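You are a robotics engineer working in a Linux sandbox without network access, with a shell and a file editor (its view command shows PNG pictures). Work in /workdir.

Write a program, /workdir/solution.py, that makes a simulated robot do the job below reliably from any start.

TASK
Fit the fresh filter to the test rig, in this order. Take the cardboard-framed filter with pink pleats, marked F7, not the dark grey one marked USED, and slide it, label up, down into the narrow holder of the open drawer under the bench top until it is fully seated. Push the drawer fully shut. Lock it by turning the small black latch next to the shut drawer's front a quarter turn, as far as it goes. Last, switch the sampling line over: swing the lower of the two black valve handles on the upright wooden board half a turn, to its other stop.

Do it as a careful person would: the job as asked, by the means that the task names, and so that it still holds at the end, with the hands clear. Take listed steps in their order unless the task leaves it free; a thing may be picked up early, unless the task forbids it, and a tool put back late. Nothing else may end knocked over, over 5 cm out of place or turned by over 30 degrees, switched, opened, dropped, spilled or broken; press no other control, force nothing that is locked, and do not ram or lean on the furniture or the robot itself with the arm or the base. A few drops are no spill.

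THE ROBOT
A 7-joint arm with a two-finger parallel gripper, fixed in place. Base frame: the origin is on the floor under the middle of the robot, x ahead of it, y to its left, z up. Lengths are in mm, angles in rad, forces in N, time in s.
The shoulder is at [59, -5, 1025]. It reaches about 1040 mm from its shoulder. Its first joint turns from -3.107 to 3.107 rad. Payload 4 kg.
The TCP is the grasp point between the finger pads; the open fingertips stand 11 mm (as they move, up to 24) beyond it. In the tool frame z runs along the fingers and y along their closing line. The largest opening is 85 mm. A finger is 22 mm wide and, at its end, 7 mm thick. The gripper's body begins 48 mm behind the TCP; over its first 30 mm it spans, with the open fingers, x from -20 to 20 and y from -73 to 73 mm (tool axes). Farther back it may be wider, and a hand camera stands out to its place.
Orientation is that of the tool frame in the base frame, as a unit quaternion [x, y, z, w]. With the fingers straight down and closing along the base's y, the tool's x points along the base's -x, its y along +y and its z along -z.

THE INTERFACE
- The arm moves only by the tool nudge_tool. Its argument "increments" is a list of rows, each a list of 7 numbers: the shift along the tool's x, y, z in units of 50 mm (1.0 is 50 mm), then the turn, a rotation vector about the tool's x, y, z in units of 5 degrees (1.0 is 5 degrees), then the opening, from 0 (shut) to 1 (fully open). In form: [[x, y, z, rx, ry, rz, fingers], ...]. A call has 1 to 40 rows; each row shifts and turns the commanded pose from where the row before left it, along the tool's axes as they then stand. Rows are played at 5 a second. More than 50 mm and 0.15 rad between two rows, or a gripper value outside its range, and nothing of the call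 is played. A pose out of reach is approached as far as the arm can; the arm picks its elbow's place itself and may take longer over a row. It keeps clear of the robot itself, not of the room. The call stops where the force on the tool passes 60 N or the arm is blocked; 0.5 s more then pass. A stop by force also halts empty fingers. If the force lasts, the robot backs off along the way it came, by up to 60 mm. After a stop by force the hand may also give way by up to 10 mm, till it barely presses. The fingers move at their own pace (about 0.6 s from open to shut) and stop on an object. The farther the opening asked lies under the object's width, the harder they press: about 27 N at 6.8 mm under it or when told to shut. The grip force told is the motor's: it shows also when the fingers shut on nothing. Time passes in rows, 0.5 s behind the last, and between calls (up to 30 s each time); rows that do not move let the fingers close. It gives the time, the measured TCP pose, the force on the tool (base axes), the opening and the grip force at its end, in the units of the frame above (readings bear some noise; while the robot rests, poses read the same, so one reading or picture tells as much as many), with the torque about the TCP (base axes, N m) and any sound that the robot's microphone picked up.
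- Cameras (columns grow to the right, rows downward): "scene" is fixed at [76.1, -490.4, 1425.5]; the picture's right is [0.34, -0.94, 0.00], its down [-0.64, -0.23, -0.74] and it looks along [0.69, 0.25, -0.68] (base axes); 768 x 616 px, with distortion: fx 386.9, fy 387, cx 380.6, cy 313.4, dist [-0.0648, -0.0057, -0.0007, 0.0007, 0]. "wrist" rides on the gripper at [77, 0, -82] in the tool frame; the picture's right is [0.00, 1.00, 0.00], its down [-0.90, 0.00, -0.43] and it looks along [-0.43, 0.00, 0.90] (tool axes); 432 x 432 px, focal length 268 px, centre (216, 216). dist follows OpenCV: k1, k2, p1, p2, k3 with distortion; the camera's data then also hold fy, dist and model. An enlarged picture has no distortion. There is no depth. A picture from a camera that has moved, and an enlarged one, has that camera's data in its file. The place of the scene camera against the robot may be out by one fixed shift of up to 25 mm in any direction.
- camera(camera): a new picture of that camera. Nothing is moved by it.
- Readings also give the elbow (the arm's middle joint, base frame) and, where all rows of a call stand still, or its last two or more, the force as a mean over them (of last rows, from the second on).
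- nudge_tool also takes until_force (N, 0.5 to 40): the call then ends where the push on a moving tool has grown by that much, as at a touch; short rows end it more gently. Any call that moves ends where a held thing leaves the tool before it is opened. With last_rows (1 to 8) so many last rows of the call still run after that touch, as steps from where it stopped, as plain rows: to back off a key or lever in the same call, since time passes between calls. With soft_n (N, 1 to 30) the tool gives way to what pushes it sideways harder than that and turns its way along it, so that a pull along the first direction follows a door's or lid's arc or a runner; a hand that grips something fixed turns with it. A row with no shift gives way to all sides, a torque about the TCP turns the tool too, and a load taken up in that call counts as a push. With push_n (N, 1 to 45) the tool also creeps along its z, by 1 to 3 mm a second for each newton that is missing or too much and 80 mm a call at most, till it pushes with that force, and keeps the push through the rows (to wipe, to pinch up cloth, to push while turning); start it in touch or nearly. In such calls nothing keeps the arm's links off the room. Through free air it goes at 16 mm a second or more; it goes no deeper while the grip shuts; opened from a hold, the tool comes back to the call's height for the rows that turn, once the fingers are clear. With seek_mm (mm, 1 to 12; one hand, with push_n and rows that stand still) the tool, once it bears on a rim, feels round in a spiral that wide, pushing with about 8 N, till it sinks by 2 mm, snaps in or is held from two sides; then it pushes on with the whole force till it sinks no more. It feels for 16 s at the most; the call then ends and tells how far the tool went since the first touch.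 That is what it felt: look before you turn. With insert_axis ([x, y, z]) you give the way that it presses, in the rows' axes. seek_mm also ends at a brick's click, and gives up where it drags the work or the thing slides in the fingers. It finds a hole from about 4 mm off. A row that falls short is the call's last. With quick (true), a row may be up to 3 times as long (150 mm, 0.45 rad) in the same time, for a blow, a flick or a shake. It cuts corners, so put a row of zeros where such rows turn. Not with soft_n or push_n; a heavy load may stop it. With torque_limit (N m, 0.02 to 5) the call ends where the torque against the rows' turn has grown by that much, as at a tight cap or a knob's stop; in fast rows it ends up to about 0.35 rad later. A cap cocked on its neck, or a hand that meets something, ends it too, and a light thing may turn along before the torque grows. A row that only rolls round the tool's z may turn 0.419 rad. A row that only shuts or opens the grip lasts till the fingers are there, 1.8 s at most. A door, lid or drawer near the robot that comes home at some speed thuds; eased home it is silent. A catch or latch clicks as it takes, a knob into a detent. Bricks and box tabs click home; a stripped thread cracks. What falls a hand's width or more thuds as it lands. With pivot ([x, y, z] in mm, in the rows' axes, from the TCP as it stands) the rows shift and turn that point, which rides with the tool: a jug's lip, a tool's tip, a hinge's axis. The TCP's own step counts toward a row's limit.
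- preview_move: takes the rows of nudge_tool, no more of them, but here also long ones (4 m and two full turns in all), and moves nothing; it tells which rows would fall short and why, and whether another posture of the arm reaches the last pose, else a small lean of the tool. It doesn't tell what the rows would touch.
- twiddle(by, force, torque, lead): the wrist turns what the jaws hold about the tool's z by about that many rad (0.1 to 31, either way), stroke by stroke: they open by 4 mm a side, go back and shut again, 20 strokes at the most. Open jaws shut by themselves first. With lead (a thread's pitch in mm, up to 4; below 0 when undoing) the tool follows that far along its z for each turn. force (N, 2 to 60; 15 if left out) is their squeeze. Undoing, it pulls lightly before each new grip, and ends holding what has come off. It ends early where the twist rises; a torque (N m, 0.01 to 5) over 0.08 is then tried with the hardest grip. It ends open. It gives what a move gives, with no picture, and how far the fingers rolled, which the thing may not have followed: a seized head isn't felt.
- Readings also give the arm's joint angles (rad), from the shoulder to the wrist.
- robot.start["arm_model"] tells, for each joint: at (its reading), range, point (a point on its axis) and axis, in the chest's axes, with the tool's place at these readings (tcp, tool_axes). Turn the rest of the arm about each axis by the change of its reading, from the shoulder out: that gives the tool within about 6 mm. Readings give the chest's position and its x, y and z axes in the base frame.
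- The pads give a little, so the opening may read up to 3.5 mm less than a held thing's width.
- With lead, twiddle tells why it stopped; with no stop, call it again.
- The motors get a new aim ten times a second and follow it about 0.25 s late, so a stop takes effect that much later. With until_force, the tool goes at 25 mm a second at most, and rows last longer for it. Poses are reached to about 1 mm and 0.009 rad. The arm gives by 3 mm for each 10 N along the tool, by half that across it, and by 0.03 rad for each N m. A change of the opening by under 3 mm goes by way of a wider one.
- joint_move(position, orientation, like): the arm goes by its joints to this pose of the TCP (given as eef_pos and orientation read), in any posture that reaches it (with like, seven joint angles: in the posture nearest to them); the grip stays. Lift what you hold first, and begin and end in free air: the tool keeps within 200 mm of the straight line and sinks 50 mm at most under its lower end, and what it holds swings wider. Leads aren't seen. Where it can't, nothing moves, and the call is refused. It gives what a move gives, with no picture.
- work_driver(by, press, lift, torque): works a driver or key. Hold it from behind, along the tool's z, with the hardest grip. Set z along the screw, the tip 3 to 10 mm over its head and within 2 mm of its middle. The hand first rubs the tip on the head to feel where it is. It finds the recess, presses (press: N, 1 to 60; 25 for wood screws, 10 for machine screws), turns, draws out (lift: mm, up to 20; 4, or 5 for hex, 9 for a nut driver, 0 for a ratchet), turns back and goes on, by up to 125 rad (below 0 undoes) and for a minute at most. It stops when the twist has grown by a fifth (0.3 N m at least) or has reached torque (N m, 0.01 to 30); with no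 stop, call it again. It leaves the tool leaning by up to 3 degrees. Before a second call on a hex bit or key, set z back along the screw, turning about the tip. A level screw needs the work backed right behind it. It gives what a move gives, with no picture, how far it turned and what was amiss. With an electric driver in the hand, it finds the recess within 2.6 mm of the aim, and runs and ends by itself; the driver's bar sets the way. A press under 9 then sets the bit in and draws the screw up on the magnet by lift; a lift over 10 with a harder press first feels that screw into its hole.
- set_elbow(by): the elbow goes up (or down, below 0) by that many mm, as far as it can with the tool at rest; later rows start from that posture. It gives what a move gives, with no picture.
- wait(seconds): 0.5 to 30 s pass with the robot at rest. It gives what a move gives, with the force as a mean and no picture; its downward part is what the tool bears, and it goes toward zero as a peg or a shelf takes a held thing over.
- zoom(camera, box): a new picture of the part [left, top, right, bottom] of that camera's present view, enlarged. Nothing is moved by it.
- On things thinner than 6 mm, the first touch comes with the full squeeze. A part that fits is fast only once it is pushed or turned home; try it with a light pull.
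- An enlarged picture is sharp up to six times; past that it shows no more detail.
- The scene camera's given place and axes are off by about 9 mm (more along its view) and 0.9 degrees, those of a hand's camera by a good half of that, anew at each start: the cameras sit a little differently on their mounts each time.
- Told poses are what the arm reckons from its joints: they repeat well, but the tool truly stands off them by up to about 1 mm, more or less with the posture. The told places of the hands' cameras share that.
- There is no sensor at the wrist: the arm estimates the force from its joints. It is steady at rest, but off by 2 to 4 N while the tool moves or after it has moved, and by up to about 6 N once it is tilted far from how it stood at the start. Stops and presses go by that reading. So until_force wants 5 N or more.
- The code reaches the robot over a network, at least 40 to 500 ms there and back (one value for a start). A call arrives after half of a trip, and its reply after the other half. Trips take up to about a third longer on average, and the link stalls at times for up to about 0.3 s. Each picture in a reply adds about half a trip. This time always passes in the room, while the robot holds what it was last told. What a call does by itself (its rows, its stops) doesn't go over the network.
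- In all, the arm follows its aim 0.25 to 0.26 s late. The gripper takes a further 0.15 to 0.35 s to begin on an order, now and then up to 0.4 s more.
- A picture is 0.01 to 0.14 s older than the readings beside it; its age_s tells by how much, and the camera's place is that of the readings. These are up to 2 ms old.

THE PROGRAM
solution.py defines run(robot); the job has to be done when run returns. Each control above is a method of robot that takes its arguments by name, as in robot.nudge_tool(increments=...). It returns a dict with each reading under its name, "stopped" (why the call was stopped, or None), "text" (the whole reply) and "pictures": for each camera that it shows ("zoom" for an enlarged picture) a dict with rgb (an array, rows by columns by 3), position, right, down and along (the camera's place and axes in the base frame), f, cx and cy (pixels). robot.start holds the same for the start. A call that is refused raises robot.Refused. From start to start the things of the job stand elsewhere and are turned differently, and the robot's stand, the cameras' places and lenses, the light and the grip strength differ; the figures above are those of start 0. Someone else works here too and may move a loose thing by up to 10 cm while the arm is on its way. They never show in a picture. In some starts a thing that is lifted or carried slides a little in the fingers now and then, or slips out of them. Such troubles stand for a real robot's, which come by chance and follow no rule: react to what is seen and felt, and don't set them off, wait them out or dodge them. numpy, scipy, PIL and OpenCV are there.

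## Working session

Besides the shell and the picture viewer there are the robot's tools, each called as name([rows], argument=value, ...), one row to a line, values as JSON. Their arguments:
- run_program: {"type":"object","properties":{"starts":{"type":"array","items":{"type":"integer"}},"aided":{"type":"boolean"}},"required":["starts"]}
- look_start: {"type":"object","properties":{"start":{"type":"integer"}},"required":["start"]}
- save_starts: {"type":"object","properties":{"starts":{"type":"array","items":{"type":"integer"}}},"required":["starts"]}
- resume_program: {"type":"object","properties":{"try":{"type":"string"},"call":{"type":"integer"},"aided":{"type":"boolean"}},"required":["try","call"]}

Start 0 reads:
time_s: 0.0
eef_pos: [434.3, -182.3, 1112.5]
orientation: [-0.001, 1.0, 0.0, 0.0]
contact_force: [0.0, 0.0, 0.0]
moment: [0.0, 0.0, 0.0]
opening: 85.0
gripper_force: 0.1
joint angles: [-0.103, 0.253, 0.483, 1.372, -0.117, 1.545, -2.564]
elbow: [167.2, -17.0, 1431.1]
chest position: [-0.1, -0.0, 1024.9]
chest axes: [[1.0, 0.0004, 0.0], [-0.0004, 1.0, 0.0], [0.0, 0.0, 1.0]]
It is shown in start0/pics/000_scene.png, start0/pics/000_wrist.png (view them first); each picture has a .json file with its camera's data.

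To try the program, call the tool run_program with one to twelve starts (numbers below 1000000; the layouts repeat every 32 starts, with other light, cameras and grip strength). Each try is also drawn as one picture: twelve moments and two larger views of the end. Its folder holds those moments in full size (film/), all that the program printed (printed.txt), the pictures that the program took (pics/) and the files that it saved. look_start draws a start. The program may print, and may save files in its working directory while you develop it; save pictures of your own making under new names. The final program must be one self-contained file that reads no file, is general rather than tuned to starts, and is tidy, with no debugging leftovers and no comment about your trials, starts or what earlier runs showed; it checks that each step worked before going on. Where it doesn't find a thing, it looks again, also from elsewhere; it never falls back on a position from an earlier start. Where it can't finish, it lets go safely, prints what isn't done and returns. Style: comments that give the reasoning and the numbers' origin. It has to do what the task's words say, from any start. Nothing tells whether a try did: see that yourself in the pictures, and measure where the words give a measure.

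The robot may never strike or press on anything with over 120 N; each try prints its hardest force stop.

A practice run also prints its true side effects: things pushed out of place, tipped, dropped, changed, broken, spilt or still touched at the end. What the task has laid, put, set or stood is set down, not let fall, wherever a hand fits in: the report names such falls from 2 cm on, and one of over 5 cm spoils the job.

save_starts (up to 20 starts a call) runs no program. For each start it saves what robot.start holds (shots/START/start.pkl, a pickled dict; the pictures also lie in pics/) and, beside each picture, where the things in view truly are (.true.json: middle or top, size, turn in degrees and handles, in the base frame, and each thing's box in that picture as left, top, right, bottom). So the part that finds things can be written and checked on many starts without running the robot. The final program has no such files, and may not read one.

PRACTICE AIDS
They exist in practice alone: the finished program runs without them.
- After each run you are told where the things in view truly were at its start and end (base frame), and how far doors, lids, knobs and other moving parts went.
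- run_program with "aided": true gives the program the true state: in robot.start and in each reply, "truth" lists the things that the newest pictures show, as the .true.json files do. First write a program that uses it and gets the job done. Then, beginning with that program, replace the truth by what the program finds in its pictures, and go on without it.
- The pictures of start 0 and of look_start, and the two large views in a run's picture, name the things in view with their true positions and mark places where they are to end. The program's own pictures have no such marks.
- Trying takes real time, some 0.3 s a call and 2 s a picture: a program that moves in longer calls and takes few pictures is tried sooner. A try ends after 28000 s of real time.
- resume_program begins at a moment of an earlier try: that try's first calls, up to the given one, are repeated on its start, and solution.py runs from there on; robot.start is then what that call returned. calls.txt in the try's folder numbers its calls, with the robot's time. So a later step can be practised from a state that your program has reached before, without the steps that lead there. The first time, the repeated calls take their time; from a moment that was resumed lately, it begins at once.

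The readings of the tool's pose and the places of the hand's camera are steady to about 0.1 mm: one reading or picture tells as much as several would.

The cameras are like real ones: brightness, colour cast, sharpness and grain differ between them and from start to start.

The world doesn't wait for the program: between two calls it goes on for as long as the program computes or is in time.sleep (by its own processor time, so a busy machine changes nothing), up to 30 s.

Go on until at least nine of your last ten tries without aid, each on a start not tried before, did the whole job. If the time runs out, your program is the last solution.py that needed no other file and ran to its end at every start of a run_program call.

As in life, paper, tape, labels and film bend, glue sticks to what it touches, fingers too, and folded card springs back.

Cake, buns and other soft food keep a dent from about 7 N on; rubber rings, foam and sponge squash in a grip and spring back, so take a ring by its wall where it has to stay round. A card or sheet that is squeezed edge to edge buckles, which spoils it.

```bash
cd /workdir; ls -laR . | head -50; cat start0/pics/*.json; nproc; python3 -V
```

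```text
.:
total 16
drwxr-xr-x  4 agent agent 4096 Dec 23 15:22 .
drwxr-xr-x 22 root  root  4096 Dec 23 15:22 ..
drwxr-xr-x  2 agent agent 4096 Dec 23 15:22 pics
drwxr-xr-x  3 agent agent 4096 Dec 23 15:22 start0

./pics:
total 8
drwxr-xr-x 2 agent agent 4096 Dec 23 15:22 .
drwxr-xr-x 4 agent agent 4096 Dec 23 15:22 ..

./start0:
total 12
drwxr-xr-x 3 agent agent 4096 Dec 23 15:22 .
drwxr-xr-x 4 agent agent 4096 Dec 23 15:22 ..
drwxr-xr-x 2 agent agent 4096 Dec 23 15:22 pics

./start0/pics:
total 804
drwxr-xr-x 2 agent agent   4096 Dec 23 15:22 .
drwxr-xr-x 3 agent agent   4096 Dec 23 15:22 ..
-rw-r--r-- 1 agent agent    273 Jan  1  1970 000_scene.json
-rw-r--r-- 1 agent agent 568196 Jan  1  1970 000_scene.png
-rw-r--r-- 1 agent agent    192 Jan  1  1970 000_wrist.json
-rw-r--r-- 1 agent agent 233550 Jan  1  1970 000_wrist.png
{"position": [76.1, -490.4, 1425.5], "right": [0.3434, -0.9392, 0.0], "down": [-0.635, -0.2321, -0.7368], "along": [0.692, 0.253, -0.6761], "f": 386.9, "cx": 380.6, "cy": 313.4, "fy": 387.0, "dist": [-0.0648, -0.0057, -0.0007, 0.0007, 0], "model": "radial", "age_s": 0.101}{"position": [357.8, -182.1, 1194.2], "right": [-0.0, 1.0, 0.0005], "down": [0.9029, -0.0001, 0.4299], "along": [0.4299, 0.0005, -0.9029], "f": 268.3, "cx": 216.0, "cy": 216.0, "age_s": 0.098}2
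Python 3.13.15
```

View /workdir/start0/pics/000_scene.png

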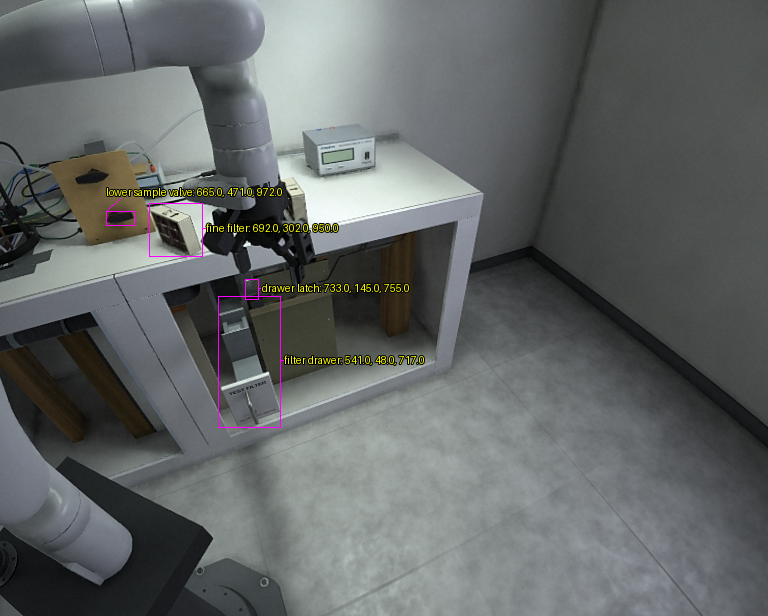

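View /workdir/start0/pics/000_wrist.png

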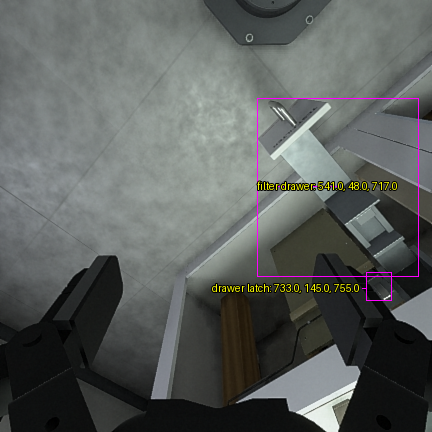

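save_starts(starts=[0,1,2,3,4,5,6,7,8,9,10,11,12,13,14,15,16,17,18,19])

```text
shots/0: start.pkl, pics/000_scene.true.json, pics/000_wrist.true.json
shots/1: start.pkl, pics/000_scene.true.json, pics/000_wrist.true.json
shots/2: start.pkl, pics/000_scene.true.json, pics/000_wrist.true.json
shots/3: start.pkl, pics/000_scene.true.json, pics/000_wrist.true.json
shots/4: start.pkl, pics/000_scene.true.json, pics/000_wrist.true.json
shots/5: start.pkl, pics/000_scene.true.json, pics/000_wrist.true.json
shots/6: start.pkl, pics/000_scene.true.json, pics/000_wrist.true.json
shots/7: start.pkl, pics/000_scene.true.json, pics/000_wrist.true.json
shots/8: start.pkl, pics/000_scene.true.json, pics/000_wrist.true.json
shots/9: start.pkl, pics/000_scene.true.json, pics/000_wrist.true.json
shots/10: start.pkl, pics/000_scene.true.json, pics/000_wrist.true.json
shots/11: start.pkl, pics/000_scene.true.json, pics/000_wrist.true.json
shots/12: start.pkl, pics/000_scene.true.json, pics/000_wrist.true.json
shots/13: start.pkl, pics/000_scene.true.json, pics/000_wrist.true.json
shots/14: start.pkl, pics/000_scene.true.json, pics/000_wrist.true.json
shots/15: start.pkl, pics/000_scene.true.json, pics/000_wrist.true.json
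shots/16: start.pkl, pics/000_scene.true.json, pics/000_wrist.true.json
shots/17: start.pkl, pics/000_scene.true.json, pics/000_wrist.true.json
shots/18: start.pkl, pics/000_scene.true.json, pics/000_wrist.true.json
shots/19: start.pkl, pics/000_scene.true.json, pics/000_wrist.true.json
```

look_start(start=1)

```text
time_s: 0.0
eef_pos: [365.7, 278.6, 1155.4]
orientation: [-0.001, 1.0, 0.0, 0.0]
contact_force: [0.0, 0.0, 0.0]
moment: [0.0, 0.0, 0.0]
opening: 85.3
gripper_force: 0.1
joint angles: [0.714, 0.243, -0.031, 1.227, 0.009, 1.672, 2.4]
elbow: [139.9, 61.9, 1433.0]
chest position: [-0.0, -0.1, 1024.7]
chest axes: [[1.0, 0.0004, 0.0], [-0.0004, 1.0, 0.0], [0.0, 0.0, 1.0]]
pictures: runs/002_start1/pics/000_scene.png, runs/002_start1/pics/000_wrist.png
```

save_starts(starts=[20,21,22,23,24,25,26,27,28,29,30,31])

```text
shots/20: start.pkl, pics/000_scene.true.json, pics/000_wrist.true.json
shots/21: start.pkl, pics/000_scene.true.json, pics/000_wrist.true.json
shots/22: start.pkl, pics/000_scene.true.json, pics/000_wrist.true.json
shots/23: start.pkl, pics/000_scene.true.json, pics/000_wrist.true.json
shots/24: start.pkl, pics/000_scene.true.json, pics/000_wrist.true.json
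shots/25: start.pkl, pics/000_scene.true.json, pics/000_wrist.true.json
shots/26: start.pkl, pics/000_scene.true.json, pics/000_wrist.true.json
shots/27: start.pkl, pics/000_scene.true.json, pics/000_wrist.true.json
shots/28: start.pkl, pics/000_scene.true.json, pics/000_wrist.true.json
shots/29: start.pkl, pics/000_scene.true.json, pics/000_wrist.true.json
shots/30: start.pkl, pics/000_scene.true.json, pics/000_wrist.true.json
shots/31: start.pkl, pics/000_scene.true.json, pics/000_wrist.true.json
```

```bash
cd /workdir; ls -R shots/0; cat shots/0/pics/*.true.json; echo; cat shots/1/pics/*.true.json; python3 -c "
import pickle
d=pickle.load(open('shots/0/start.pkl','rb'))
for k,v in d.items():
    if k=='pictures':
        for kk,vv in v.items(): print(kk,{a:(b if a!='rgb' else b.shape) for a,b in vv.items()})
    else: print(k,':',v)
"
```

```text
shots/0:
pics
start.pkl

shots/0/pics:
000_scene.json
000_scene.png
000_scene.true.json
000_wrist.json
000_wrist.png
000_wrist.true.json
{"time_s": 0.0, "things": [{"name": "fine filter", "centre": [692.0, 302.0, 950.0], "size": [36.0, 120.0, 100.0], "yaw": -12.0, "tilt": 0, "foot_top_z": [900.0, 1000.0], "box": [149, 203, 202, 256]}, {"name": "filter drawer", "centre": [541.0, 48.0, 717.0], "handles": [[388.0, -93.0, 750.0]], "moves": "slides", "axis": [-0.71, -0.71, 0.0], "now": 390.0, "shut_open": [0.0, 390.0], "box": [218, 296, 280, 427]}, {"name": "drawer latch", "centre": [733.0, 145.0, 755.0], "handles": [[729.0, 141.0, 750.0]], "moves": "turns", "axis": [0.71, 0.71, 0.0], "pivot": [741.0, 153.0, 750.0], "now": 90.0, "shut_open": [0.0, 90.0], "box": [245, 279, 258, 299]}, {"name": "lower sample valve", "centre": [665.0, 471.0, 972.0], "handles": [[667.0, 461.0, 972.0]], "moves": "turns", "axis": [0.71, 0.71, 0.0], "pivot":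 [669.0, 488.0, 972.0], "now": -90.0, "shut_open": [-90.0, 90.0], "box": [106, 211, 134, 225]}]}{"time_s": 0.0, "things": [{"name": "fine filter", "centre": [692.0, 302.0, 950.0], "size": [36.0, 120.0, 100.0], "yaw": -12.0, "tilt": 0, "foot_top_z": [900.0, 1000.0]}, {"name": "filter drawer", "centre": [541.0, 48.0, 717.0], "handles": [[388.0, -93.0, 750.0]], "moves": "slides", "axis": [-0.71, -0.71, 0.0], "now": 390.0, "shut_open": [0.0, 390.0], "box": [257, 98, 418, 276]}, {"name": "drawer latch", "centre": [733.0, 145.0, 755.0], "handles": [[729.0, 141.0, 750.0]], "moves": "turns", "axis": [0.71, 0.71, 0.0], "pivot": [741.0, 153.0, 750.0], "now": 90.0, "shut_open": [0.0, 90.0], "box": [366, 272, 391, 300]}, {"name": "lower sample valve", "centre": [665.0, 471.0, 972.0], "handles": [[667.0, 461.0, 972.0]], "moves": "turns", "axis": [0.71, 0.71, 0.0], "pivot": [669.0, 488.0, 972.0], "now": -90.0, "shut_open": [-90.0, 90.0]}]}
{"time_s": 0.0, "things": [{"name": "fine filter", "centre": [666.0, 318.0, 950.0], "size": [36.0, 120.0, 100.0], "yaw": -66.0, "tilt": 0, "foot_top_z": [900.0, 1000.0], "box": [407, 179, 466, 251]}, {"name": "holder in the filter drawer", "top": [541.0, 188.0, 695.0], "size": [42.0, 126.0], "yaw": -45.0}, {"name": "filter drawer", "centre": [470.0, 119.0, 717.0], "handles": [[317.0, -23.0, 750.0]], "moves": "slides", "axis": [-0.71, -0.71, 0.0], "now": 390.0, "shut_open": [0.0, 390.0], "box": [436, 282, 630, 374]}, {"name": "drawer latch", "centre": [663.0, 216.0, 755.0], "handles": [[659.0, 212.0, 750.0]], "moves": "turns", "axis": [0.71, 0.71, 0.0], "pivot": [671.0, 224.0, 750.0], "now": 90.0, "shut_open": [0.0, 90.0], "box": [456, 250, 470, 272]}, {"name": "lower sample valve", "centre": [594.0, 541.0, 972.0], "handles": [[597.0, 532.0, 972.0]],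 "moves": "turns", "axis": [0.71, 0.71, 0.0], "pivot": [598.0, 559.0, 972.0], "now": -90.0, "shut_open": [-90.0, 90.0], "box": [329, 244, 355, 273]}, {"name": "upper pressure valve", "centre": [582.0, 553.0, 1089.0], "handles": [[568.0, 560.0, 1089.0]], "moves": "turns", "axis": [0.71, 0.71, 0.0], "pivot": [595.0, 562.0, 1089.0], "now": 90.0, "shut_open": [-90.0, 90.0], "box": [319, 206, 347, 241]}, {"name": "valve board", "centre": [617.0, 583.0, 1018.0], "size": [180.0, 60.0, 236.0], "yaw": -45.0, "tilt": 0, "foot_top_z": [900.0, 1136.0], "box": [285, 161, 352, 317]}, {"name": "clogged filter", "centre": [764.0, 254.0, 950.0], "size": [36.0, 120.0, 100.0], "yaw": -45.0, "tilt": 0, "foot_top_z": [900.0, 1000.0], "box": [415, 149, 475, 207]}]}{"time_s": 0.0, "things": [{"name": "fine filter", "centre": [666.0, 318.0, 950.0], "size": [36.0, 120.0, 100.0], "yaw": -66.0, "tilt": 0, "foot_top_z": [900.0, 1000.0], "box": [219, 303, 273, 413]}, {"name": "holder in the filter drawer", "top": [541.0, 188.0, 695.0], "size": [42.0, 126.0], "yaw": -45.0}, {"name": "filter drawer", "centre": [470.0, 119.0, 717.0], "handles": [[317.0, -23.0, 750.0]], "moves": "slides", "axis": [-0.71, -0.71, 0.0], "now": 390.0, "shut_open": [0.0, 390.0], "box": [22, 104, 237, 271]}, {"name": "drawer latch", "centre": [663.0, 216.0, 755.0], "handles": [[659.0, 212.0, 750.0]], "moves": "turns", "axis": [0.71, 0.71, 0.0], "pivot": [671.0, 224.0, 750.0], "now": 90.0, "shut_open": [0.0, 90.0], "box": [181, 266, 201, 292]}, {"name": "lower sample valve", "centre": [594.0, 541.0, 972.0], "handles": [[597.0, 532.0, 972.0]], "moves": "turns", "axis": [0.71, 0.71, 0.0], "pivot": [598.0, 559.0, 972.0], "now": -90.0, "shut_open": [-90.0, 90.0], "box": [398, 319, 431, 346]}, {"name": "upper pressure valve", "centre":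 [582.0, 553.0, 1089.0], "handles": [[568.0, 560.0, 1089.0]], "moves": "turns", "axis": [0.71, 0.71, 0.0], "pivot": [595.0, 562.0, 1089.0], "now": 90.0, "shut_open": [-90.0, 90.0]}, {"name": "valve board", "centre": [617.0, 583.0, 1018.0], "size": [180.0, 60.0, 236.0], "yaw": -45.0, "tilt": 0, "foot_top_z": [900.0, 1136.0], "box": [383, 278, 432, 353]}, {"name": "clogged filter", "centre": [764.0, 254.0, 950.0], "size": [36.0, 120.0, 100.0], "yaw": -45.0, "tilt": 0, "foot_top_z": [900.0, 1000.0], "box": [167, 348, 237, 430]}]}stopped : None
text : time_s: 0.0
eef_pos: [434.3, -182.3, 1112.5]
orientation: [-0.001, 1.0, 0.0, 0.0]
contact_force: [0.0, 0.0, 0.0]
moment: [0.0, 0.0, 0.0]
opening: 85.0
gripper_force: 0.1
joint angles: [-0.103, 0.253, 0.483, 1.372, -0.117, 1.545, -2.564]
elbow: [167.2, -17.0, 1431.1]
chest position: [-0.1, -0.0, 1024.9]
chest axes: [[1.0, 0.0004, 0.0], [-0.0004, 1.0, 0.0], [0.0, 0.0, 1.0]]
time_s : 0.0
eef_pos : [434.3, -182.3, 1112.5]
orientation : [-0.001, 1.0, 0.0, 0.0]
contact_force : [0.0, 0.0, 0.0]
moment : [0.0, 0.0, 0.0]
opening : 85.0
gripper_force : 0.1
joint angles : [-0.103, 0.253, 0.483, 1.372, -0.117, 1.545, -2.564]
elbow : [167.2, -17.0, 1431.1]
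chest position : [-0.1, -0.0, 1024.9]
chest axes : [[1.0, 0.0004, 0.0], [-0.0004, 1.0, 0.0], [0.0, 0.0, 1.0]]
scene {'position': array([  76.1, -490.4, 1425.5]), 'right': array([ 0.3434, -0.9392,  0.    ]), 'down': array([-0.635 , -0.2321, -0.7368]), 'along': array([ 0.692 ,  0.253 , -0.6761]), 'f': 386.9, 'cx': 380.6, 'cy': 313.4, 'fy': 387.0, 'dist': array([-0.0648, -0.0057, -0.0007,  0.0007,  0.    ]), 'model': 'radial', 'age_s': 0.101, 'rgb': (616, 768, 3)}
wrist {'position': array([ 357.8, -182.1, 1194.2]), 'right': array([-0.e+00,  1.e+00,  5.e-04]), 'down': array([ 9.029e-01, -1.000e-04,  4.299e-01]), 'along': array([ 4.299e-01,  5.000e-04, -9.029e-01]), 'f': 268.3, 'cx': 216.0, 'cy': 216.0, 'age_s': 0.098, 'rgb': (432, 432, 3)}
arm_model : {'at': [-0.10228, 0.2536, 0.48398, 1.37235, -0.11711, 1.54444, -2.56476], 'range': [[-3.05433, 3.05433], [-2.19911, 2.19911], [-3.05433, 3.05433], [0.03491, 2.53073], [-3.05433, 3.05433], [-2.04204, 2.04204], [-3.05433, 3.05433]], 'point': [[60.0, 0.0, -128.4], [59.4, -5.3, 0.0], [111.3, -17.1, 203.6], [167.3, -17.1, 406.6], [345.4, -125.3, 400.2], [434.3, -182.9, 397.3], [434.3, -182.7, 229.9]], 'axis': [[0.0, 0.0, 1.0], [0.1021, 0.9948, 0.0], [-0.2497, 0.0256, -0.968], [0.5384, 0.8346, -0.1168], [-0.8383, 0.5445, 0.027], [0.5447, 0.8386, 0.0], [0.0005, -0.0004, 1.0]], 'slides': [False, False, False, False, False, False, False], 'tcp': [434.3, -182.6, 87.8], 'tool_axes': [[-1.0, -0.0008, 0.0005], [-0.0008, 1.0, 0.0004], [-0.0005, 0.0004, -1.0]]}
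```

View /workdir/runs/002_start1/pics/000_scene.png

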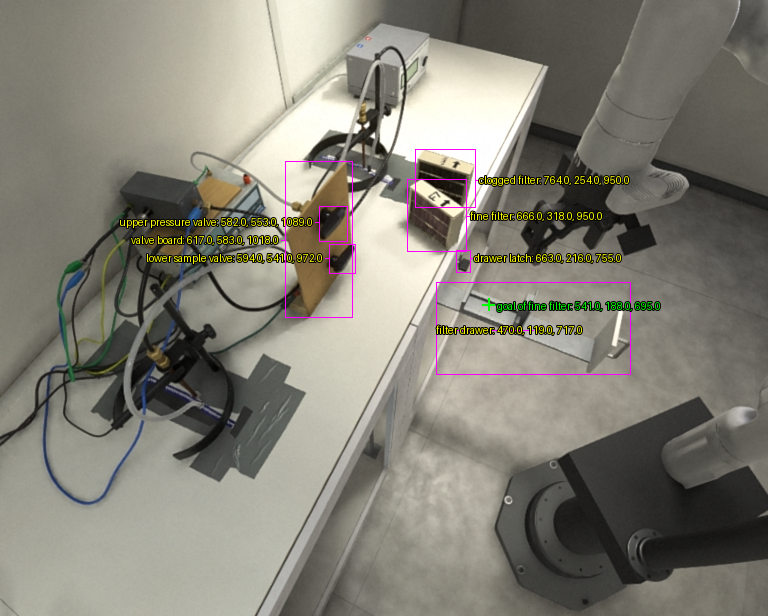

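```bash
cd /workdir; cat > tab.py <<'E'
import pickle,json,numpy as np
for s in range(32):
    d=pickle.load(open(f'shots/{s}/start.pkl','rb'))
    T={}
    for c in('scene','wrist'):
        for t in json.load(open(f'shots/{s}/pics/000_{c}.true.json'))['things']: T[t['name']]=t
    sc=d['pictures']['scene']
    print(s,'eef',d['eef_pos'],d['orientation'],'chest',d['chest position'],'cam',sc['position'],sc['along'],sc['f'],sc['rgb'].shape,d['pictures']['wrist']['f'], d['pictures']['wrist']['rgb'].shape)
    for n,t in T.items():
        print('    ',n,{k:v for k,v in t.items() if k in('centre','top','yaw','handles','axis','pivot','now','shut_open','size','tilt')})
E
python3 tab.py | cut -c1-230 | head -130
python3 - <<'E'
from PIL import Image
for g in range(4):
    M=Image.new('RGB',(4*512,2*411))
    for i in range(8):
        M.paste(Image.open(f'shots/{g*8+i}/pics/000_scene.png').resize((512,411)),((i%4)*512,(i//4)*411))
    M.save(f'pics/m{g}.png')
E
```

```text
0 eef [434.3, -182.3, 1112.5] [-0.001, 1.0, 0.0, 0.0] chest [-0.1, -0.0, 1024.9] cam [  76.1 -490.4 1425.5] [ 0.692   0.253  -0.6761] 386.9 (616, 768, 3) 268.3 (432, 432, 3)
     fine filter {'centre': [692.0, 302.0, 950.0], 'size': [36.0, 120.0, 100.0], 'yaw': -12.0, 'tilt': 0}
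     filter drawer {'centre': [541.0, 48.0, 717.0], 'handles': [[388.0, -93.0, 750.0]], 'axis': [-0.71, -0.71, 0.0], 'now': 390.0, 'shut_open': [0.0, 390.0]}
     drawer latch {'centre': [733.0, 145.0, 755.0], 'handles': [[729.0, 141.0, 750.0]], 'axis': [0.71, 0.71, 0.0], 'pivot': [741.0, 153.0, 750.0], 'now': 90.0, 'shut_open': [0.0, 90.0]}
     lower sample valve {'centre': [665.0, 471.0, 972.0], 'handles': [[667.0, 461.0, 972.0]], 'axis': [0.71, 0.71, 0.0], 'pivot': [669.0, 488.0, 972.0], 'now': -90.0, 'shut_open': [-90.0, 90.0]}
1 eef [365.7, 278.6, 1155.4] [-0.001, 1.0, 0.0, 0.0] chest [-0.0, -0.1, 1024.7] cam [  68.9  643.3 1579. ] [ 0.4997 -0.1778 -0.8478] 423.1 (616, 768, 3) 268.3 (432, 432, 3)
     fine filter {'centre': [666.0, 318.0, 950.0], 'size': [36.0, 120.0, 100.0], 'yaw': -66.0, 'tilt': 0}
     holder in the filter drawer {'top': [541.0, 188.0, 695.0], 'size': [42.0, 126.0], 'yaw': -45.0}
     filter drawer {'centre': [470.0, 119.0, 717.0], 'handles': [[317.0, -23.0, 750.0]], 'axis': [-0.71, -0.71, 0.0], 'now': 390.0, 'shut_open': [0.0, 390.0]}
     drawer latch {'centre': [663.0, 216.0, 755.0], 'handles': [[659.0, 212.0, 750.0]], 'axis': [0.71, 0.71, 0.0], 'pivot': [671.0, 224.0, 750.0], 'now': 90.0, 'shut_open': [0.0, 90.0]}
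     lower sample valve {'centre': [594.0, 541.0, 972.0], 'handles': [[597.0, 532.0, 972.0]], 'axis': [0.71, 0.71, 0.0], 'pivot': [598.0, 559.0, 972.0], 'now': -90.0, 'shut_open': [-90.0, 90.0]}
     upper pressure valve {'centre': [582.0, 553.0, 1089.0], 'handles': [[568.0, 560.0, 1089.0]], 'axis': [0.71, 0.71, 0.0], 'pivot': [595.0, 562.0, 1089.0], 'now': 90.0, 'shut_open': [-90.0, 90.0]}
     valve board {'centre': [617.0, 583.0, 1018.0], 'size': [180.0, 60.0, 236.0], 'yaw': -45.0, 'tilt': 0}
     clogged filter {'centre': [764.0, 254.0, 950.0], 'size': [36.0, 120.0, 100.0], 'yaw': -45.0, 'tilt': 0}
2 eef [362.8, 99.9, 1150.2] [-0.001, 1.0, 0.0, 0.0] chest [0.1, 0.1, 1024.7] cam [  73.  -635.8 1584.7] [ 0.6095  0.3775 -0.6971] 455.5 (616, 768, 3) 268.3 (432, 432, 3)
     fine filter {'centre': [810.0, 61.0, 950.0], 'size': [36.0, 120.0, 100.0], 'yaw': 47.0, 'tilt': 0}
     holder in the filter drawer {'top': [612.0, -95.0, 695.0], 'size': [42.0, 126.0], 'yaw': -45.0}
     filter drawer {'centre': [541.0, -164.0, 717.0], 'handles': [[388.0, -305.0, 750.0]], 'axis': [-0.71, -0.71, 0.0], 'now': 390.0, 'shut_open': [0.0, 390.0]}
     drawer latch {'centre': [733.0, -67.0, 755.0], 'handles': [[729.0, -71.0, 750.0]], 'axis': [0.71, 0.71, 0.0], 'pivot': [741.0, -59.0, 750.0], 'now': 90.0, 'shut_open': [0.0, 90.0]}
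     lower sample valve {'centre': [665.0, 258.0, 972.0], 'handles': [[668.0, 249.0, 972.0]], 'axis': [0.71, 0.71, 0.0], 'pivot': [669.0, 276.0, 972.0], 'now': -90.0, 'shut_open': [-90.0, 90.0]}
     upper pressure valve {'centre': [653.0, 270.0, 1089.0], 'handles': [[639.0, 278.0, 1089.0]], 'axis': [0.71, 0.71, 0.0], 'pivot': [666.0, 279.0, 1089.0], 'now': 90.0, 'shut_open': [-90.0, 90.0]}
     valve board {'centre': [688.0, 301.0, 1018.0], 'size': [180.0, 60.0, 236.0], 'yaw': -45.0, 'tilt': 0}
     board earth clip {'centre': [631.0, 364.0, 946.0], 'size': [50.0, 31.0, 34.0], 'yaw': -45.0, 'tilt': 0}
     upstream pressure tube {'centre': [510.0, 505.0, 1090.0]}
     upstream sample tube {'centre': [589.0, 469.0, 1074.0]}
3 eef [-97.1, 363.5, 1086.1] [0.0, 1.0, 0.0, 0.0] chest [-0.0, -0.2, 1024.9] cam [ 406.5 -464.2 1441. ] [ 0.171   0.949  -0.2649] 388.2 (616, 768, 3) 268.3 (432, 432, 3)
     fine filter {'centre': [277.0, 681.0, 950.0], 'size': [36.0, 120.0, 100.0], 'yaw': -11.0, 'tilt': 0}
     holder in the filter drawer {'top': [400.0, 465.0, 695.0], 'size': [42.0, 126.0], 'yaw': 0.0}
     filter drawer {'centre': [399.0, 367.0, 717.0], 'handles': [[390.0, 158.0, 750.0]], 'axis': [0.0, -1.0, 0.0], 'now': 390.0, 'shut_open': [0.0, 390.0]}
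     drawer latch {'centre': [466.0, 571.0, 755.0], 'handles': [[466.0, 565.0, 750.0]], 'axis': [0.0, 1.0, 0.0], 'pivot': [466.0, 582.0, 750.0], 'now': 90.0, 'shut_open': [0.0, 90.0]}
     lower sample valve {'centre': [188.0, 753.0, 972.0], 'handles': [[196.0, 748.0, 972.0]], 'axis': [0.0, 1.0, 0.0], 'pivot': [178.0, 768.0, 972.0], 'now': -90.0, 'shut_open': [-90.0, 90.0]}
4 eef [36.7, 374.6, 1085.7] [-0.001, 1.0, -0.001, 0.0] chest [-0.1, 0.0, 1024.8] cam [ 403.6 -476.7 1581.4] [ 0.095   0.6156 -0.7823] 423.6 (616, 768, 3) 268.3 (432, 432, 3)
     fine filter {'centre': [460.0, 638.0, 950.0], 'size': [36.0, 120.0, 100.0], 'yaw': 95.0, 'tilt': 0}
     holder in the filter drawer {'top': [500.0, 365.0, 695.0], 'size': [42.0, 126.0], 'yaw': 0.0}
     filter drawer {'centre': [499.0, 267.0, 717.0], 'handles': [[490.0, 58.0, 750.0]], 'axis': [0.0, -1.0, 0.0], 'now': 390.0, 'shut_open': [0.0, 390.0]}
     drawer latch {'centre': [566.0, 471.0, 755.0], 'handles': [[566.0, 465.0, 750.0]], 'axis': [0.0, 1.0, 0.0], 'pivot': [566.0, 482.0, 750.0], 'now': 90.0, 'shut_open': [0.0, 90.0]}
     lower sample valve {'centre': [288.0, 653.0, 972.0], 'handles': [[296.0, 648.0, 972.0]], 'axis': [0.0, 1.0, 0.0], 'pivot': [278.0, 668.0, 972.0], 'now': -90.0, 'shut_open': [-90.0, 90.0]}
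     upstream pressure tube {'centre': [4.0, 718.0, 1090.0]}
     upper pressure valve {'centre': [271.0, 652.0, 1089.0], 'handles': [[256.0, 648.0, 1089.0]], 'axis': [0.0, 1.0, 0.0], 'pivot': [274.0, 668.0, 1089.0], 'now': 90.0, 'shut_open': [-90.0, 90.0]}
     upstream sample tube {'centre': [85.0, 748.0, 1074.0]}
     upstream clamp knob {'centre': [40.0, 758.0, 1006.0], 'handles': [[42.0, 757.0, 1006.0]], 'axis': [0.91, -0.42, 0.0], 'pivot': [26.0, 764.0, 1006.0], 'now': 0.0, 'shut_open': [0.0, 180.0]}
     upstream probe carriage {'centre': [-13.0, 770.0, 993.0], 'handles': [[17.0, 769.0, 1006.0]], 'axis': [0.0, 0.0, 1.0], 'now': -0.0, 'shut_open': [-20.0, 40.0]}
     valve board {'centre': [274.0, 699.0, 1018.0], 'size': [180.0, 60.0, 236.0], 'yaw': 0.0, 'tilt': 0}
     board earth lead {'centre': [96.0, 752.0, 913.0]}
     upstream probe stand {'centre': [-57.0, 788.0, 1025.0], 'size': [178.0, 196.0, 251.0], 'yaw': 0.0, 'tilt': 0}
     upstream earth clip {'centre': [-87.0, 777.0, 997.0], 'size': [126.0, 33.0, 22.0], 'yaw': 0.0, 'tilt': 0}
5 eef [441.2, 65.9, 1086.6] [0.0, 1.0, 0.001, 0.001] chest [0.0, 0.1, 1024.9] cam [  63.9  622.6 1429.1] [ 0.3681 -0.7271 -0.5794] 415.4 (616, 768, 3) 268.3 (432, 432, 3)
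     fine filter {'centre': [625.0, 279.0, 950.0], 'size': [36.0, 120.0, 100.0], 'yaw': 66.0, 'tilt': 0}
     holder in the filter drawer {'top': [682.0, -24.0, 695.0], 'size': [42.0, 126.0], 'yaw': -45.0}
     filter drawer {'centre': [612.0, -93.0, 717.0], 'handles': [[458.0, -235.0, 750.0]], 'axis': [-0.71, -0.71, 0.0], 'now': 390.0, 'shut_open': [0.0, 390.0]}
     drawer latch {'centre': [804.0, 4.0, 755.0], 'handles': [[800.0, 0.0, 750.0]], 'axis': [0.71, 0.71, 0.0], 'pivot': [812.0, 12.0, 750.0], 'now': 90.0, 'shut_open': [0.0, 90.0]}
     lower sample valve {'centre': [736.0, 329.0, 972.0], 'handles': [[738.0, 320.0, 972.0]], 'axis': [0.71, 0.71, 0.0], 'pivot': [740.0, 347.0, 972.0], 'now': -90.0, 'shut_open': [-90.0, 90.0]}
     upper pressure valve {'centre': [724.0, 341.0, 1089.0], 'handles': [[710.0, 348.0, 1089.0]], 'axis': [0.71, 0.71, 0.0], 'pivot': [737.0, 350.0, 1089.0], 'now': 90.0, 'shut_open': [-90.0, 90.0]}
     clogged filter {'centre': [814.0, 134.0, 950.0], 'size': [36.0, 120.0, 100.0], 'yaw': -45.0, 'tilt': 0}
6 eef [210.8, 388.9, 1086.7] [0.0, 1.0, 0.001, 0.001] chest [0.0, 0.3, 1024.8] cam [ 231.5 -473.7 1426.4] [ 0.305   0.6962 -0.6498] 415.1 (616, 768, 3) 268.3 (432, 432, 3)
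     fine filter {'centre': [517.0, 386.0, 950.0], 'size': [36.0, 120.0, 100.0], 'yaw': 95.0, 'tilt': 0}
     holder in the filter drawer {'top': [650.0, 215.0, 695.0], 'size': [42.0, 126.0], 'yaw': 0.0}
     filter drawer {'centre': [649.0, 117.0, 717.0], 'handles': [[640.0, -92.0, 750.0]], 'axis': [0.0, -1.0, 0.0], 'now': 390.0, 'shut_open': [0.0, 390.0]}
     drawer latch {'centre': [716.0, 321.0, 755.0], 'handles': [[716.0, 315.0, 750.0]], 'axis': [0.0, 1.0, 0.0], 'pivot': [716.0, 332.0, 750.0], 'now': 90.0, 'shut_open': [0.0, 90.0]}
     lower sample valve {'centre': [438.0, 503.0, 972.0], 'handles': [[446.0, 498.0, 972.0]], 'axis': [0.0, 1.0, 0.0], 'pivot': [428.0, 518.0, 972.0], 'now': -90.0, 'shut_open': [-90.0, 90.0]}
     upstream pressure tube {'centre': [154.0, 568.0, 1090.0]}
     upstream sample tube {'centre': [235.0, 598.0, 1074.0]}
     upstream clamp knob {'centre': [190.0, 608.0, 1006.0], 'handles': [[192.0, 607.0, 1006.0]], 'axis': [0.91, -0.42, 0.0], 'pivot': [176.0, 614.0, 1006.0], 'now': 0.0, 'shut_open': [0.0, 180.0]}
     upper pressure valve {'centre': [421.0, 502.0, 1089.0], 'handles': [[406.0, 498.0, 1089.0]], 'axis': [0.0, 1.0, 0.0], 'pivot': [424.0, 518.0, 1089.0], 'now': 90.0, 'shut_open': [-90.0, 90.0]}
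     board earth clip {'centre': [339.0, 554.0, 946.0], 'size': [50.0, 31.0, 34.0], 'yaw': 0.0, 'tilt': 0}
     upstream probe carriage {'centre': [137.0, 620.0, 993.0], 'handles': [[167.0, 619.0, 1006.0]], 'axis': [0.0, 0.0, 1.0], 'now': -0.0, 'shut_open': [-20.0, 40.0]}
     board earth lead {'centre': [246.0, 602.0, 913.0]}
     upstream probe stand {'centre': [93.0, 638.0, 1025.0], 'size': [178.0, 196.0, 251.0], 'yaw': 0.0, 'tilt': 0}
     valve board {'centre': [424.0, 549.0, 1018.0], 'size': [180.0, 60.0, 236.0], 'yaw': 0.0, 'tilt': 0}
     upstream earth clip {'centre': [63.0, 627.0, 997.0], 'size': [126.0, 33.0, 22.0], 'yaw': 0.0, 'tilt': 0}
     valve earth lead {'centre': [282.0, 722.0, 1000.0]}
7 eef [422.1, -215.6, 1085.9] [0.002, 1.0, 0.001, 0.0] chest [0.1, 0.0, 1024.9] cam [ 228.6 -643.3 1574.9] [ 0.227   0.1774 -0.9576] 447.0 (616, 768, 3) 268.3 (432, 432, 3)
     fine filter {'centre': [490.0, -495.0, 950.0], 'size': [36.0, 120.0, 100.0], 'yaw': -159.0, 'tilt': 0}
     holder in the filter drawer {'top': [315.0, -550.0, 695.0], 'size': [42.0, 126.0], 'yaw': -90.0}
     filter drawer {'centre': [217.0, -549.0, 717.0], 'handles': [[8.0, -540.0, 750.0]], 'axis': [-1.0, 0.0, 0.0], 'now': 390.0, 'shut_open': [0.0, 390.0]}
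     drawer latch {'centre': [421.0, -616.0, 755.0], 'handles': [[415.0, -616.0, 750.0]], 'axis': [1.0, 0.0, 0.0], 'pivot': [432.0, -616.0, 750.0], 'now': 90.0, 'shut_open': [0.0, 90.0]}
     lower sample valve {'centre': [603.0, -338.0, 972.0], 'handles': [[598.0, -346.0, 972.0]], 'axis': [1.0, 0.0, 0.0], 'pivot': [618.0, -328.0, 972.0], 'now': -90.0, 'shut_open': [-90.0, 90.0]}
     upper pressure valve {'centre': [602.0, -321.0, 1089.0], 'handles': [[598.0, -306.0, 1089.0]], 'axis': [1.0, 0.0, 0.0], 'pivot': [618.0, -324.0, 1089.0], 'now': 90.0, 'shut_open': [-90.0, 90.0]}
     board earth clip {'centre': [654.0, -239.0, 946.0], 'size': [50.0, 31.0, 34.0], 'yaw': -90.0, 'tilt': 0}
     valve board {'centre': [649.0, -324.0, 1018.0], 'size': [180.0, 60.0, 236.0], 'yaw': -90.0, 'tilt': 0}
     upstream sample tube {'centre': [698.0, -136.0, 1074.0]}
     upstream pressure tube {'centre': [668.0, -54.0, 1090.0]}
     upstream clamp knob {'centre': [708.0, -90.0, 1006.0], 'handles': [[707.0, -92.0, 1006.0]], 'axis': [-0.42, -0.91, 0.0], 'pivot': [714.0, -77.0, 1006.0], 'now': 0.0, 'shut_open': [0.0, 180.0]}
     board earth lead {'centre': [702.0, -146.0, 913.0]}
     upstream probe carriage {'centre': [720.0, -37.0, 993.0], 'handles': [[719.0, -67.0, 1006.0]], 'axis': [0.0, 0.0, 1.0], 'now': -0.0, 'shut_open': [-20.0, 40.0]}
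     diluter tube {'centre': [770.0, -328.0, 1004.0]}
     upstream probe stand {'centre': [738.0, 7.0, 1025.0], 'size': [178.0, 196.0, 251.0], 'yaw': -90.0, 'tilt': 0}
     downstream earth lead {'centre': [718.0, -458.0, 995.0]}
8 eef [247.4, 283.8, 1131.6] [0.0, 1.0, 0.0, 0.0] chest [-0.2, -0.2, 1025.0] cam [ 388.6 -617.6 1435.4] [-0.3026  0.8583 -0.4144] 436.4 (616, 768, 3) 268.3 (432, 432, 3)
     fine filter {'centre': [465.0, 617.0, 950.0], 'size': [36.0, 120.0, 100.0], 'yaw': 114.0, 'tilt': 0}
     holder in the filter drawer {'top': [400.0, 365.0, 695.0], 'size': [42.0, 126.0], 'yaw': 0.0}
     filter drawer {'centre': [399.0, 267.0, 717.0], 'handles': [[390.0, 58.0, 750.0]], 'axis': [0.0, -1.0, 0.0], 'now': 390.0, 'shut_open': [0.0, 390.0]}
     drawer latch {'centre': [466.0, 471.0, 755.0], 'handles': [[466.0, 465.0, 750.0]], 'axis': [0.0, 1.0, 0.0], 'pivot': [466.0, 482.0, 750.0], 'now': 90.0, 'shut_open': [0.0, 90.0]}
     lower sample valve {'centre': [188.0, 653.0, 972.0], 'handles': [[196.0, 648.0, 972.0]], 'axis': [0.0, 1.0, 0.0], 'pivot': [178.0, 668.0, 972.0], 'now': -90.0, 'shut_open': [-90.0, 90.0]}
     upper pressure valve {'centre': [171.0, 652.0, 1089.0], 'handles': [[156.0, 648.0, 1089.0]], 'axis': [0.0, 1.0, 0.0], 'pivot': [174.0, 668.0, 1089.0], 'now': 90.0, 'shut_open': [-90.0, 90.0]}
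     valve board {'centre': [174.0, 699.0, 1018.0], 'size': [180.0, 60.0, 236.0], 'yaw': 0.0, 'tilt': 0}
9 eef [231.0, 297.3, 1185.3] [0.0, 1.0, 0.001, 0.001] chest [-0.1, 0.0, 1024.8] cam [  60.6 -471.7 1428.4] [ 0.2806  0.7512 -0.5975] 436.2 (616, 768, 3) 268.3 (432, 432, 3)
     fine filter {'centre': [793.0, 261.0, 950.0], 'size': [36.0, 120.0, 100.0], 'yaw': -45.0, 'tilt': 0}
     holder in the filter drawer {'top': [612.0, 117.0, 695.0], 'size': [42.0, 126.0], 'yaw': -45.0}
     filter drawer {'centre': [541.0, 48.0, 717.0], 'handles': [[388.0, -93.0, 750.0]], 'axis': [-0.71, -0.71, 0.0], 'now': 390.0, 'shut_open': [0.0, 390.0]}
     drawer latch {'centre': [733.0, 145.0, 755.0], 'handles': [[729.0, 141.0, 750.0]], 'axis': [0.71, 0.71, 0.0], 'pivot': [741.0, 153.0, 750.0], 'now': 90.0, 'shut_open': [0.0, 90.0]}
     lower sample valve {'centre': [665.0, 471.0, 972.0], 'handles': [[667.0, 461.0, 972.0]], 'axis': [0.71, 0.71, 0.0], 'pivot': [669.0, 488.0, 972.0], 'now': -90.0, 'shut_open': [-90.0, 90.0]}
10 eef [-4.0, -376.3, 1121.5] [0.0, 1.0, 0.0, 0.0] chest [-0.0, -0.1, 1024.8] cam [ 395.4  468.4 1590.9] [-0.1222 -0.8371 -0.5332] 447.3 (616, 768, 3) 268.3 (432, 432, 3)
     fine filter {'centre': [258.0, -753.0, 950.0], 'size': [36.0, 120.0, 100.0], 'yaw': 72.0, 'tilt': 0}
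     holder in the filter drawer {'top': [258.0, -470.0, 695.0], 'size': [42.0, 126.0], 'yaw': -135.0}
     filter drawer {'centre': [190.0, -400.0, 717.0], 'handles': [[48.0, -246.0, 750.0]], 'axis': [-0.71, 0.71, 0.0], 'now': 390.0, 'shut_open': [0.0, 390.0]}
     drawer latch {'centre': [287.0, -592.0, 755.0], 'handles': [[283.0, -588.0, 750.0]], 'axis': [0.71, -0.71, 0.0], 'pivot': [295.0, -600.0, 750.0], 'now': 90.0, 'shut_open': [0.0, 90.0]}
     lower sample valve {'centre': [612.0, -523.0, 972.0], 'handles': [[603.0, -526.0, 972.0]], 'axis': [0.71, -0.71, 0.0], 'pivot': [630.0, -528.0, 972.0], 'now': -90.0, 'shut_open': [-90.0, 90.0]}
11 eef [391.3, 241.5, 1086.1] [0.0, 1.0, 0.0, 0.0] chest [0.0, 0.1, 1024.8] cam [  64.6 -625.6 1586.1] [ 0.386   0.6465 -0.658 ] 389.4 (616, 768, 3) 268.3 (432, 432, 3)
     fine filter {'centre': [641.0, 54.0, 950.0], 'size': [36.0, 120.0, 100.0], 'yaw': 177.0, 'tilt': 0}
     holder in the filter drawer {'top': [612.0, -166.0, 695.0], 'size': [42.0, 126.0], 'yaw': -45.0}
     filter drawer {'centre': [541.0, -235.0, 717.0], 'handles': [[387.0, -376.0, 750.0]], 'axis': [-0.71, -0.71, 0.0], 'now': 390.0, 'shut_open': [0.0, 390.0]}
     drawer latch {'centre': [733.0, -138.0, 755.0], 'handles': [[729.0, -142.0, 750.0]], 'axis': [0.71, 0.71, 0.0], 'pivot': [741.0, -130.0, 750.0], 'now': 90.0, 'shut_open': [0.0, 90.0]}
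     lower sample valve {'centre': [665.0, 187.0, 972.0], 'handles': [[668.0, 178.0, 972.0]], 'axis': [0.71, 0.71, 0.0], 'pivot': [669.0, 205.0, 972.0], 'now': -90.0, 'shut_open': [-90.0, 90.0]}
     upstream pressure tube {'centre': [510.0, 435.0, 1090.0]}
     upstream sample tube {'centre': [590.0, 398.0, 1074.0]}
     upper pressure valve {'centre': [653.0, 199.0, 1089.0], 'handles': [[639.0, 207.0, 1089.0]], 'axis': [0.71, 0.71, 0.0], 'pivot': [666.0, 208.0, 1089.0], 'now': 90.0, 'shut_open': [-90.0, 90.0]}
     upstream clamp knob {'centre': [564.0, 437.0, 1006.0], 'handles': [[565.0, 435.0, 1006.0]], 'axis': [0.34, -0.94, 0.0], 'pivot': [559.0, 451.0, 1006.0], 'now': 0.0, 'shut_open': [0.0, 180.0]}
     board earth clip {'centre': [631.0, 293.0, 946.0], 'size': [50.0, 31.0, 34.0], 'yaw': -45.0, 'tilt': 0}
     upstream probe carriage {'centre': [535.0, 483.0, 993.0], 'handles': [[555.0, 461.0, 1006.0]], 'axis': [0.0, 0.0, 1.0], 'now': -0.0, 'shut_open': [-20.0, 40.0]}
     board earth lead {'centre': [599.0, 393.0, 913.0]}
     valve board {'centre': [688.0, 230.0, 1018.0], 'size': [180.0, 60.0, 236.0], 'yaw': -45.0, 'tilt': 0}
     upstream probe stand {'centre': [517.0, 527.0, 1025.0], 'size': [178.0, 196.0, 251.0], 'yaw': -45.0, 'tilt': 0}
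     valve earth lead {'centre': [710.0, 452.0, 1000.0]}
     blue lead {'centre': [562.0, 627.0, 958.0]}
12 eef [317.7, 201.4, 1197.0] [-0.002, 1.0, 0.0, 0.0] chest [0.1, 0.2, 1024.5] cam [ 230.3 -623.  1426.6] [ 0.2747  0.7139 -0.6441] 406.8 (616, 768, 3) 268.3 (432, 432, 3)
     fine filter {'centre': [283.0, 708.0, 950.0], 'size': [36.0, 120.0, 100.0], 'yaw': 105.0, 'tilt': 0}
     holder in the filter drawer {'top': [400.0, 465.0, 695.0], 'size': [42.0, 126.0], 'yaw': 0.0}
     filter drawer {'centre': [399.0, 367.0, 717.0], 'handles': [[390.0, 158.0, 750.0]], 'axis': [0.0, -1.0, 0.0], 'now': 390.0, 'shut_open': [0.0, 390.0]}
     drawer latch {'centre': [466.0, 571.0, 755.0], 'handles': [[466.0, 565.0, 750.0]], 'axis': [0.0, 1.0, 0.0], 'pivot': [466.0, 582.0, 750.0], 'now': 90.0, 'shut_open': [0.0, 90.0]}
```

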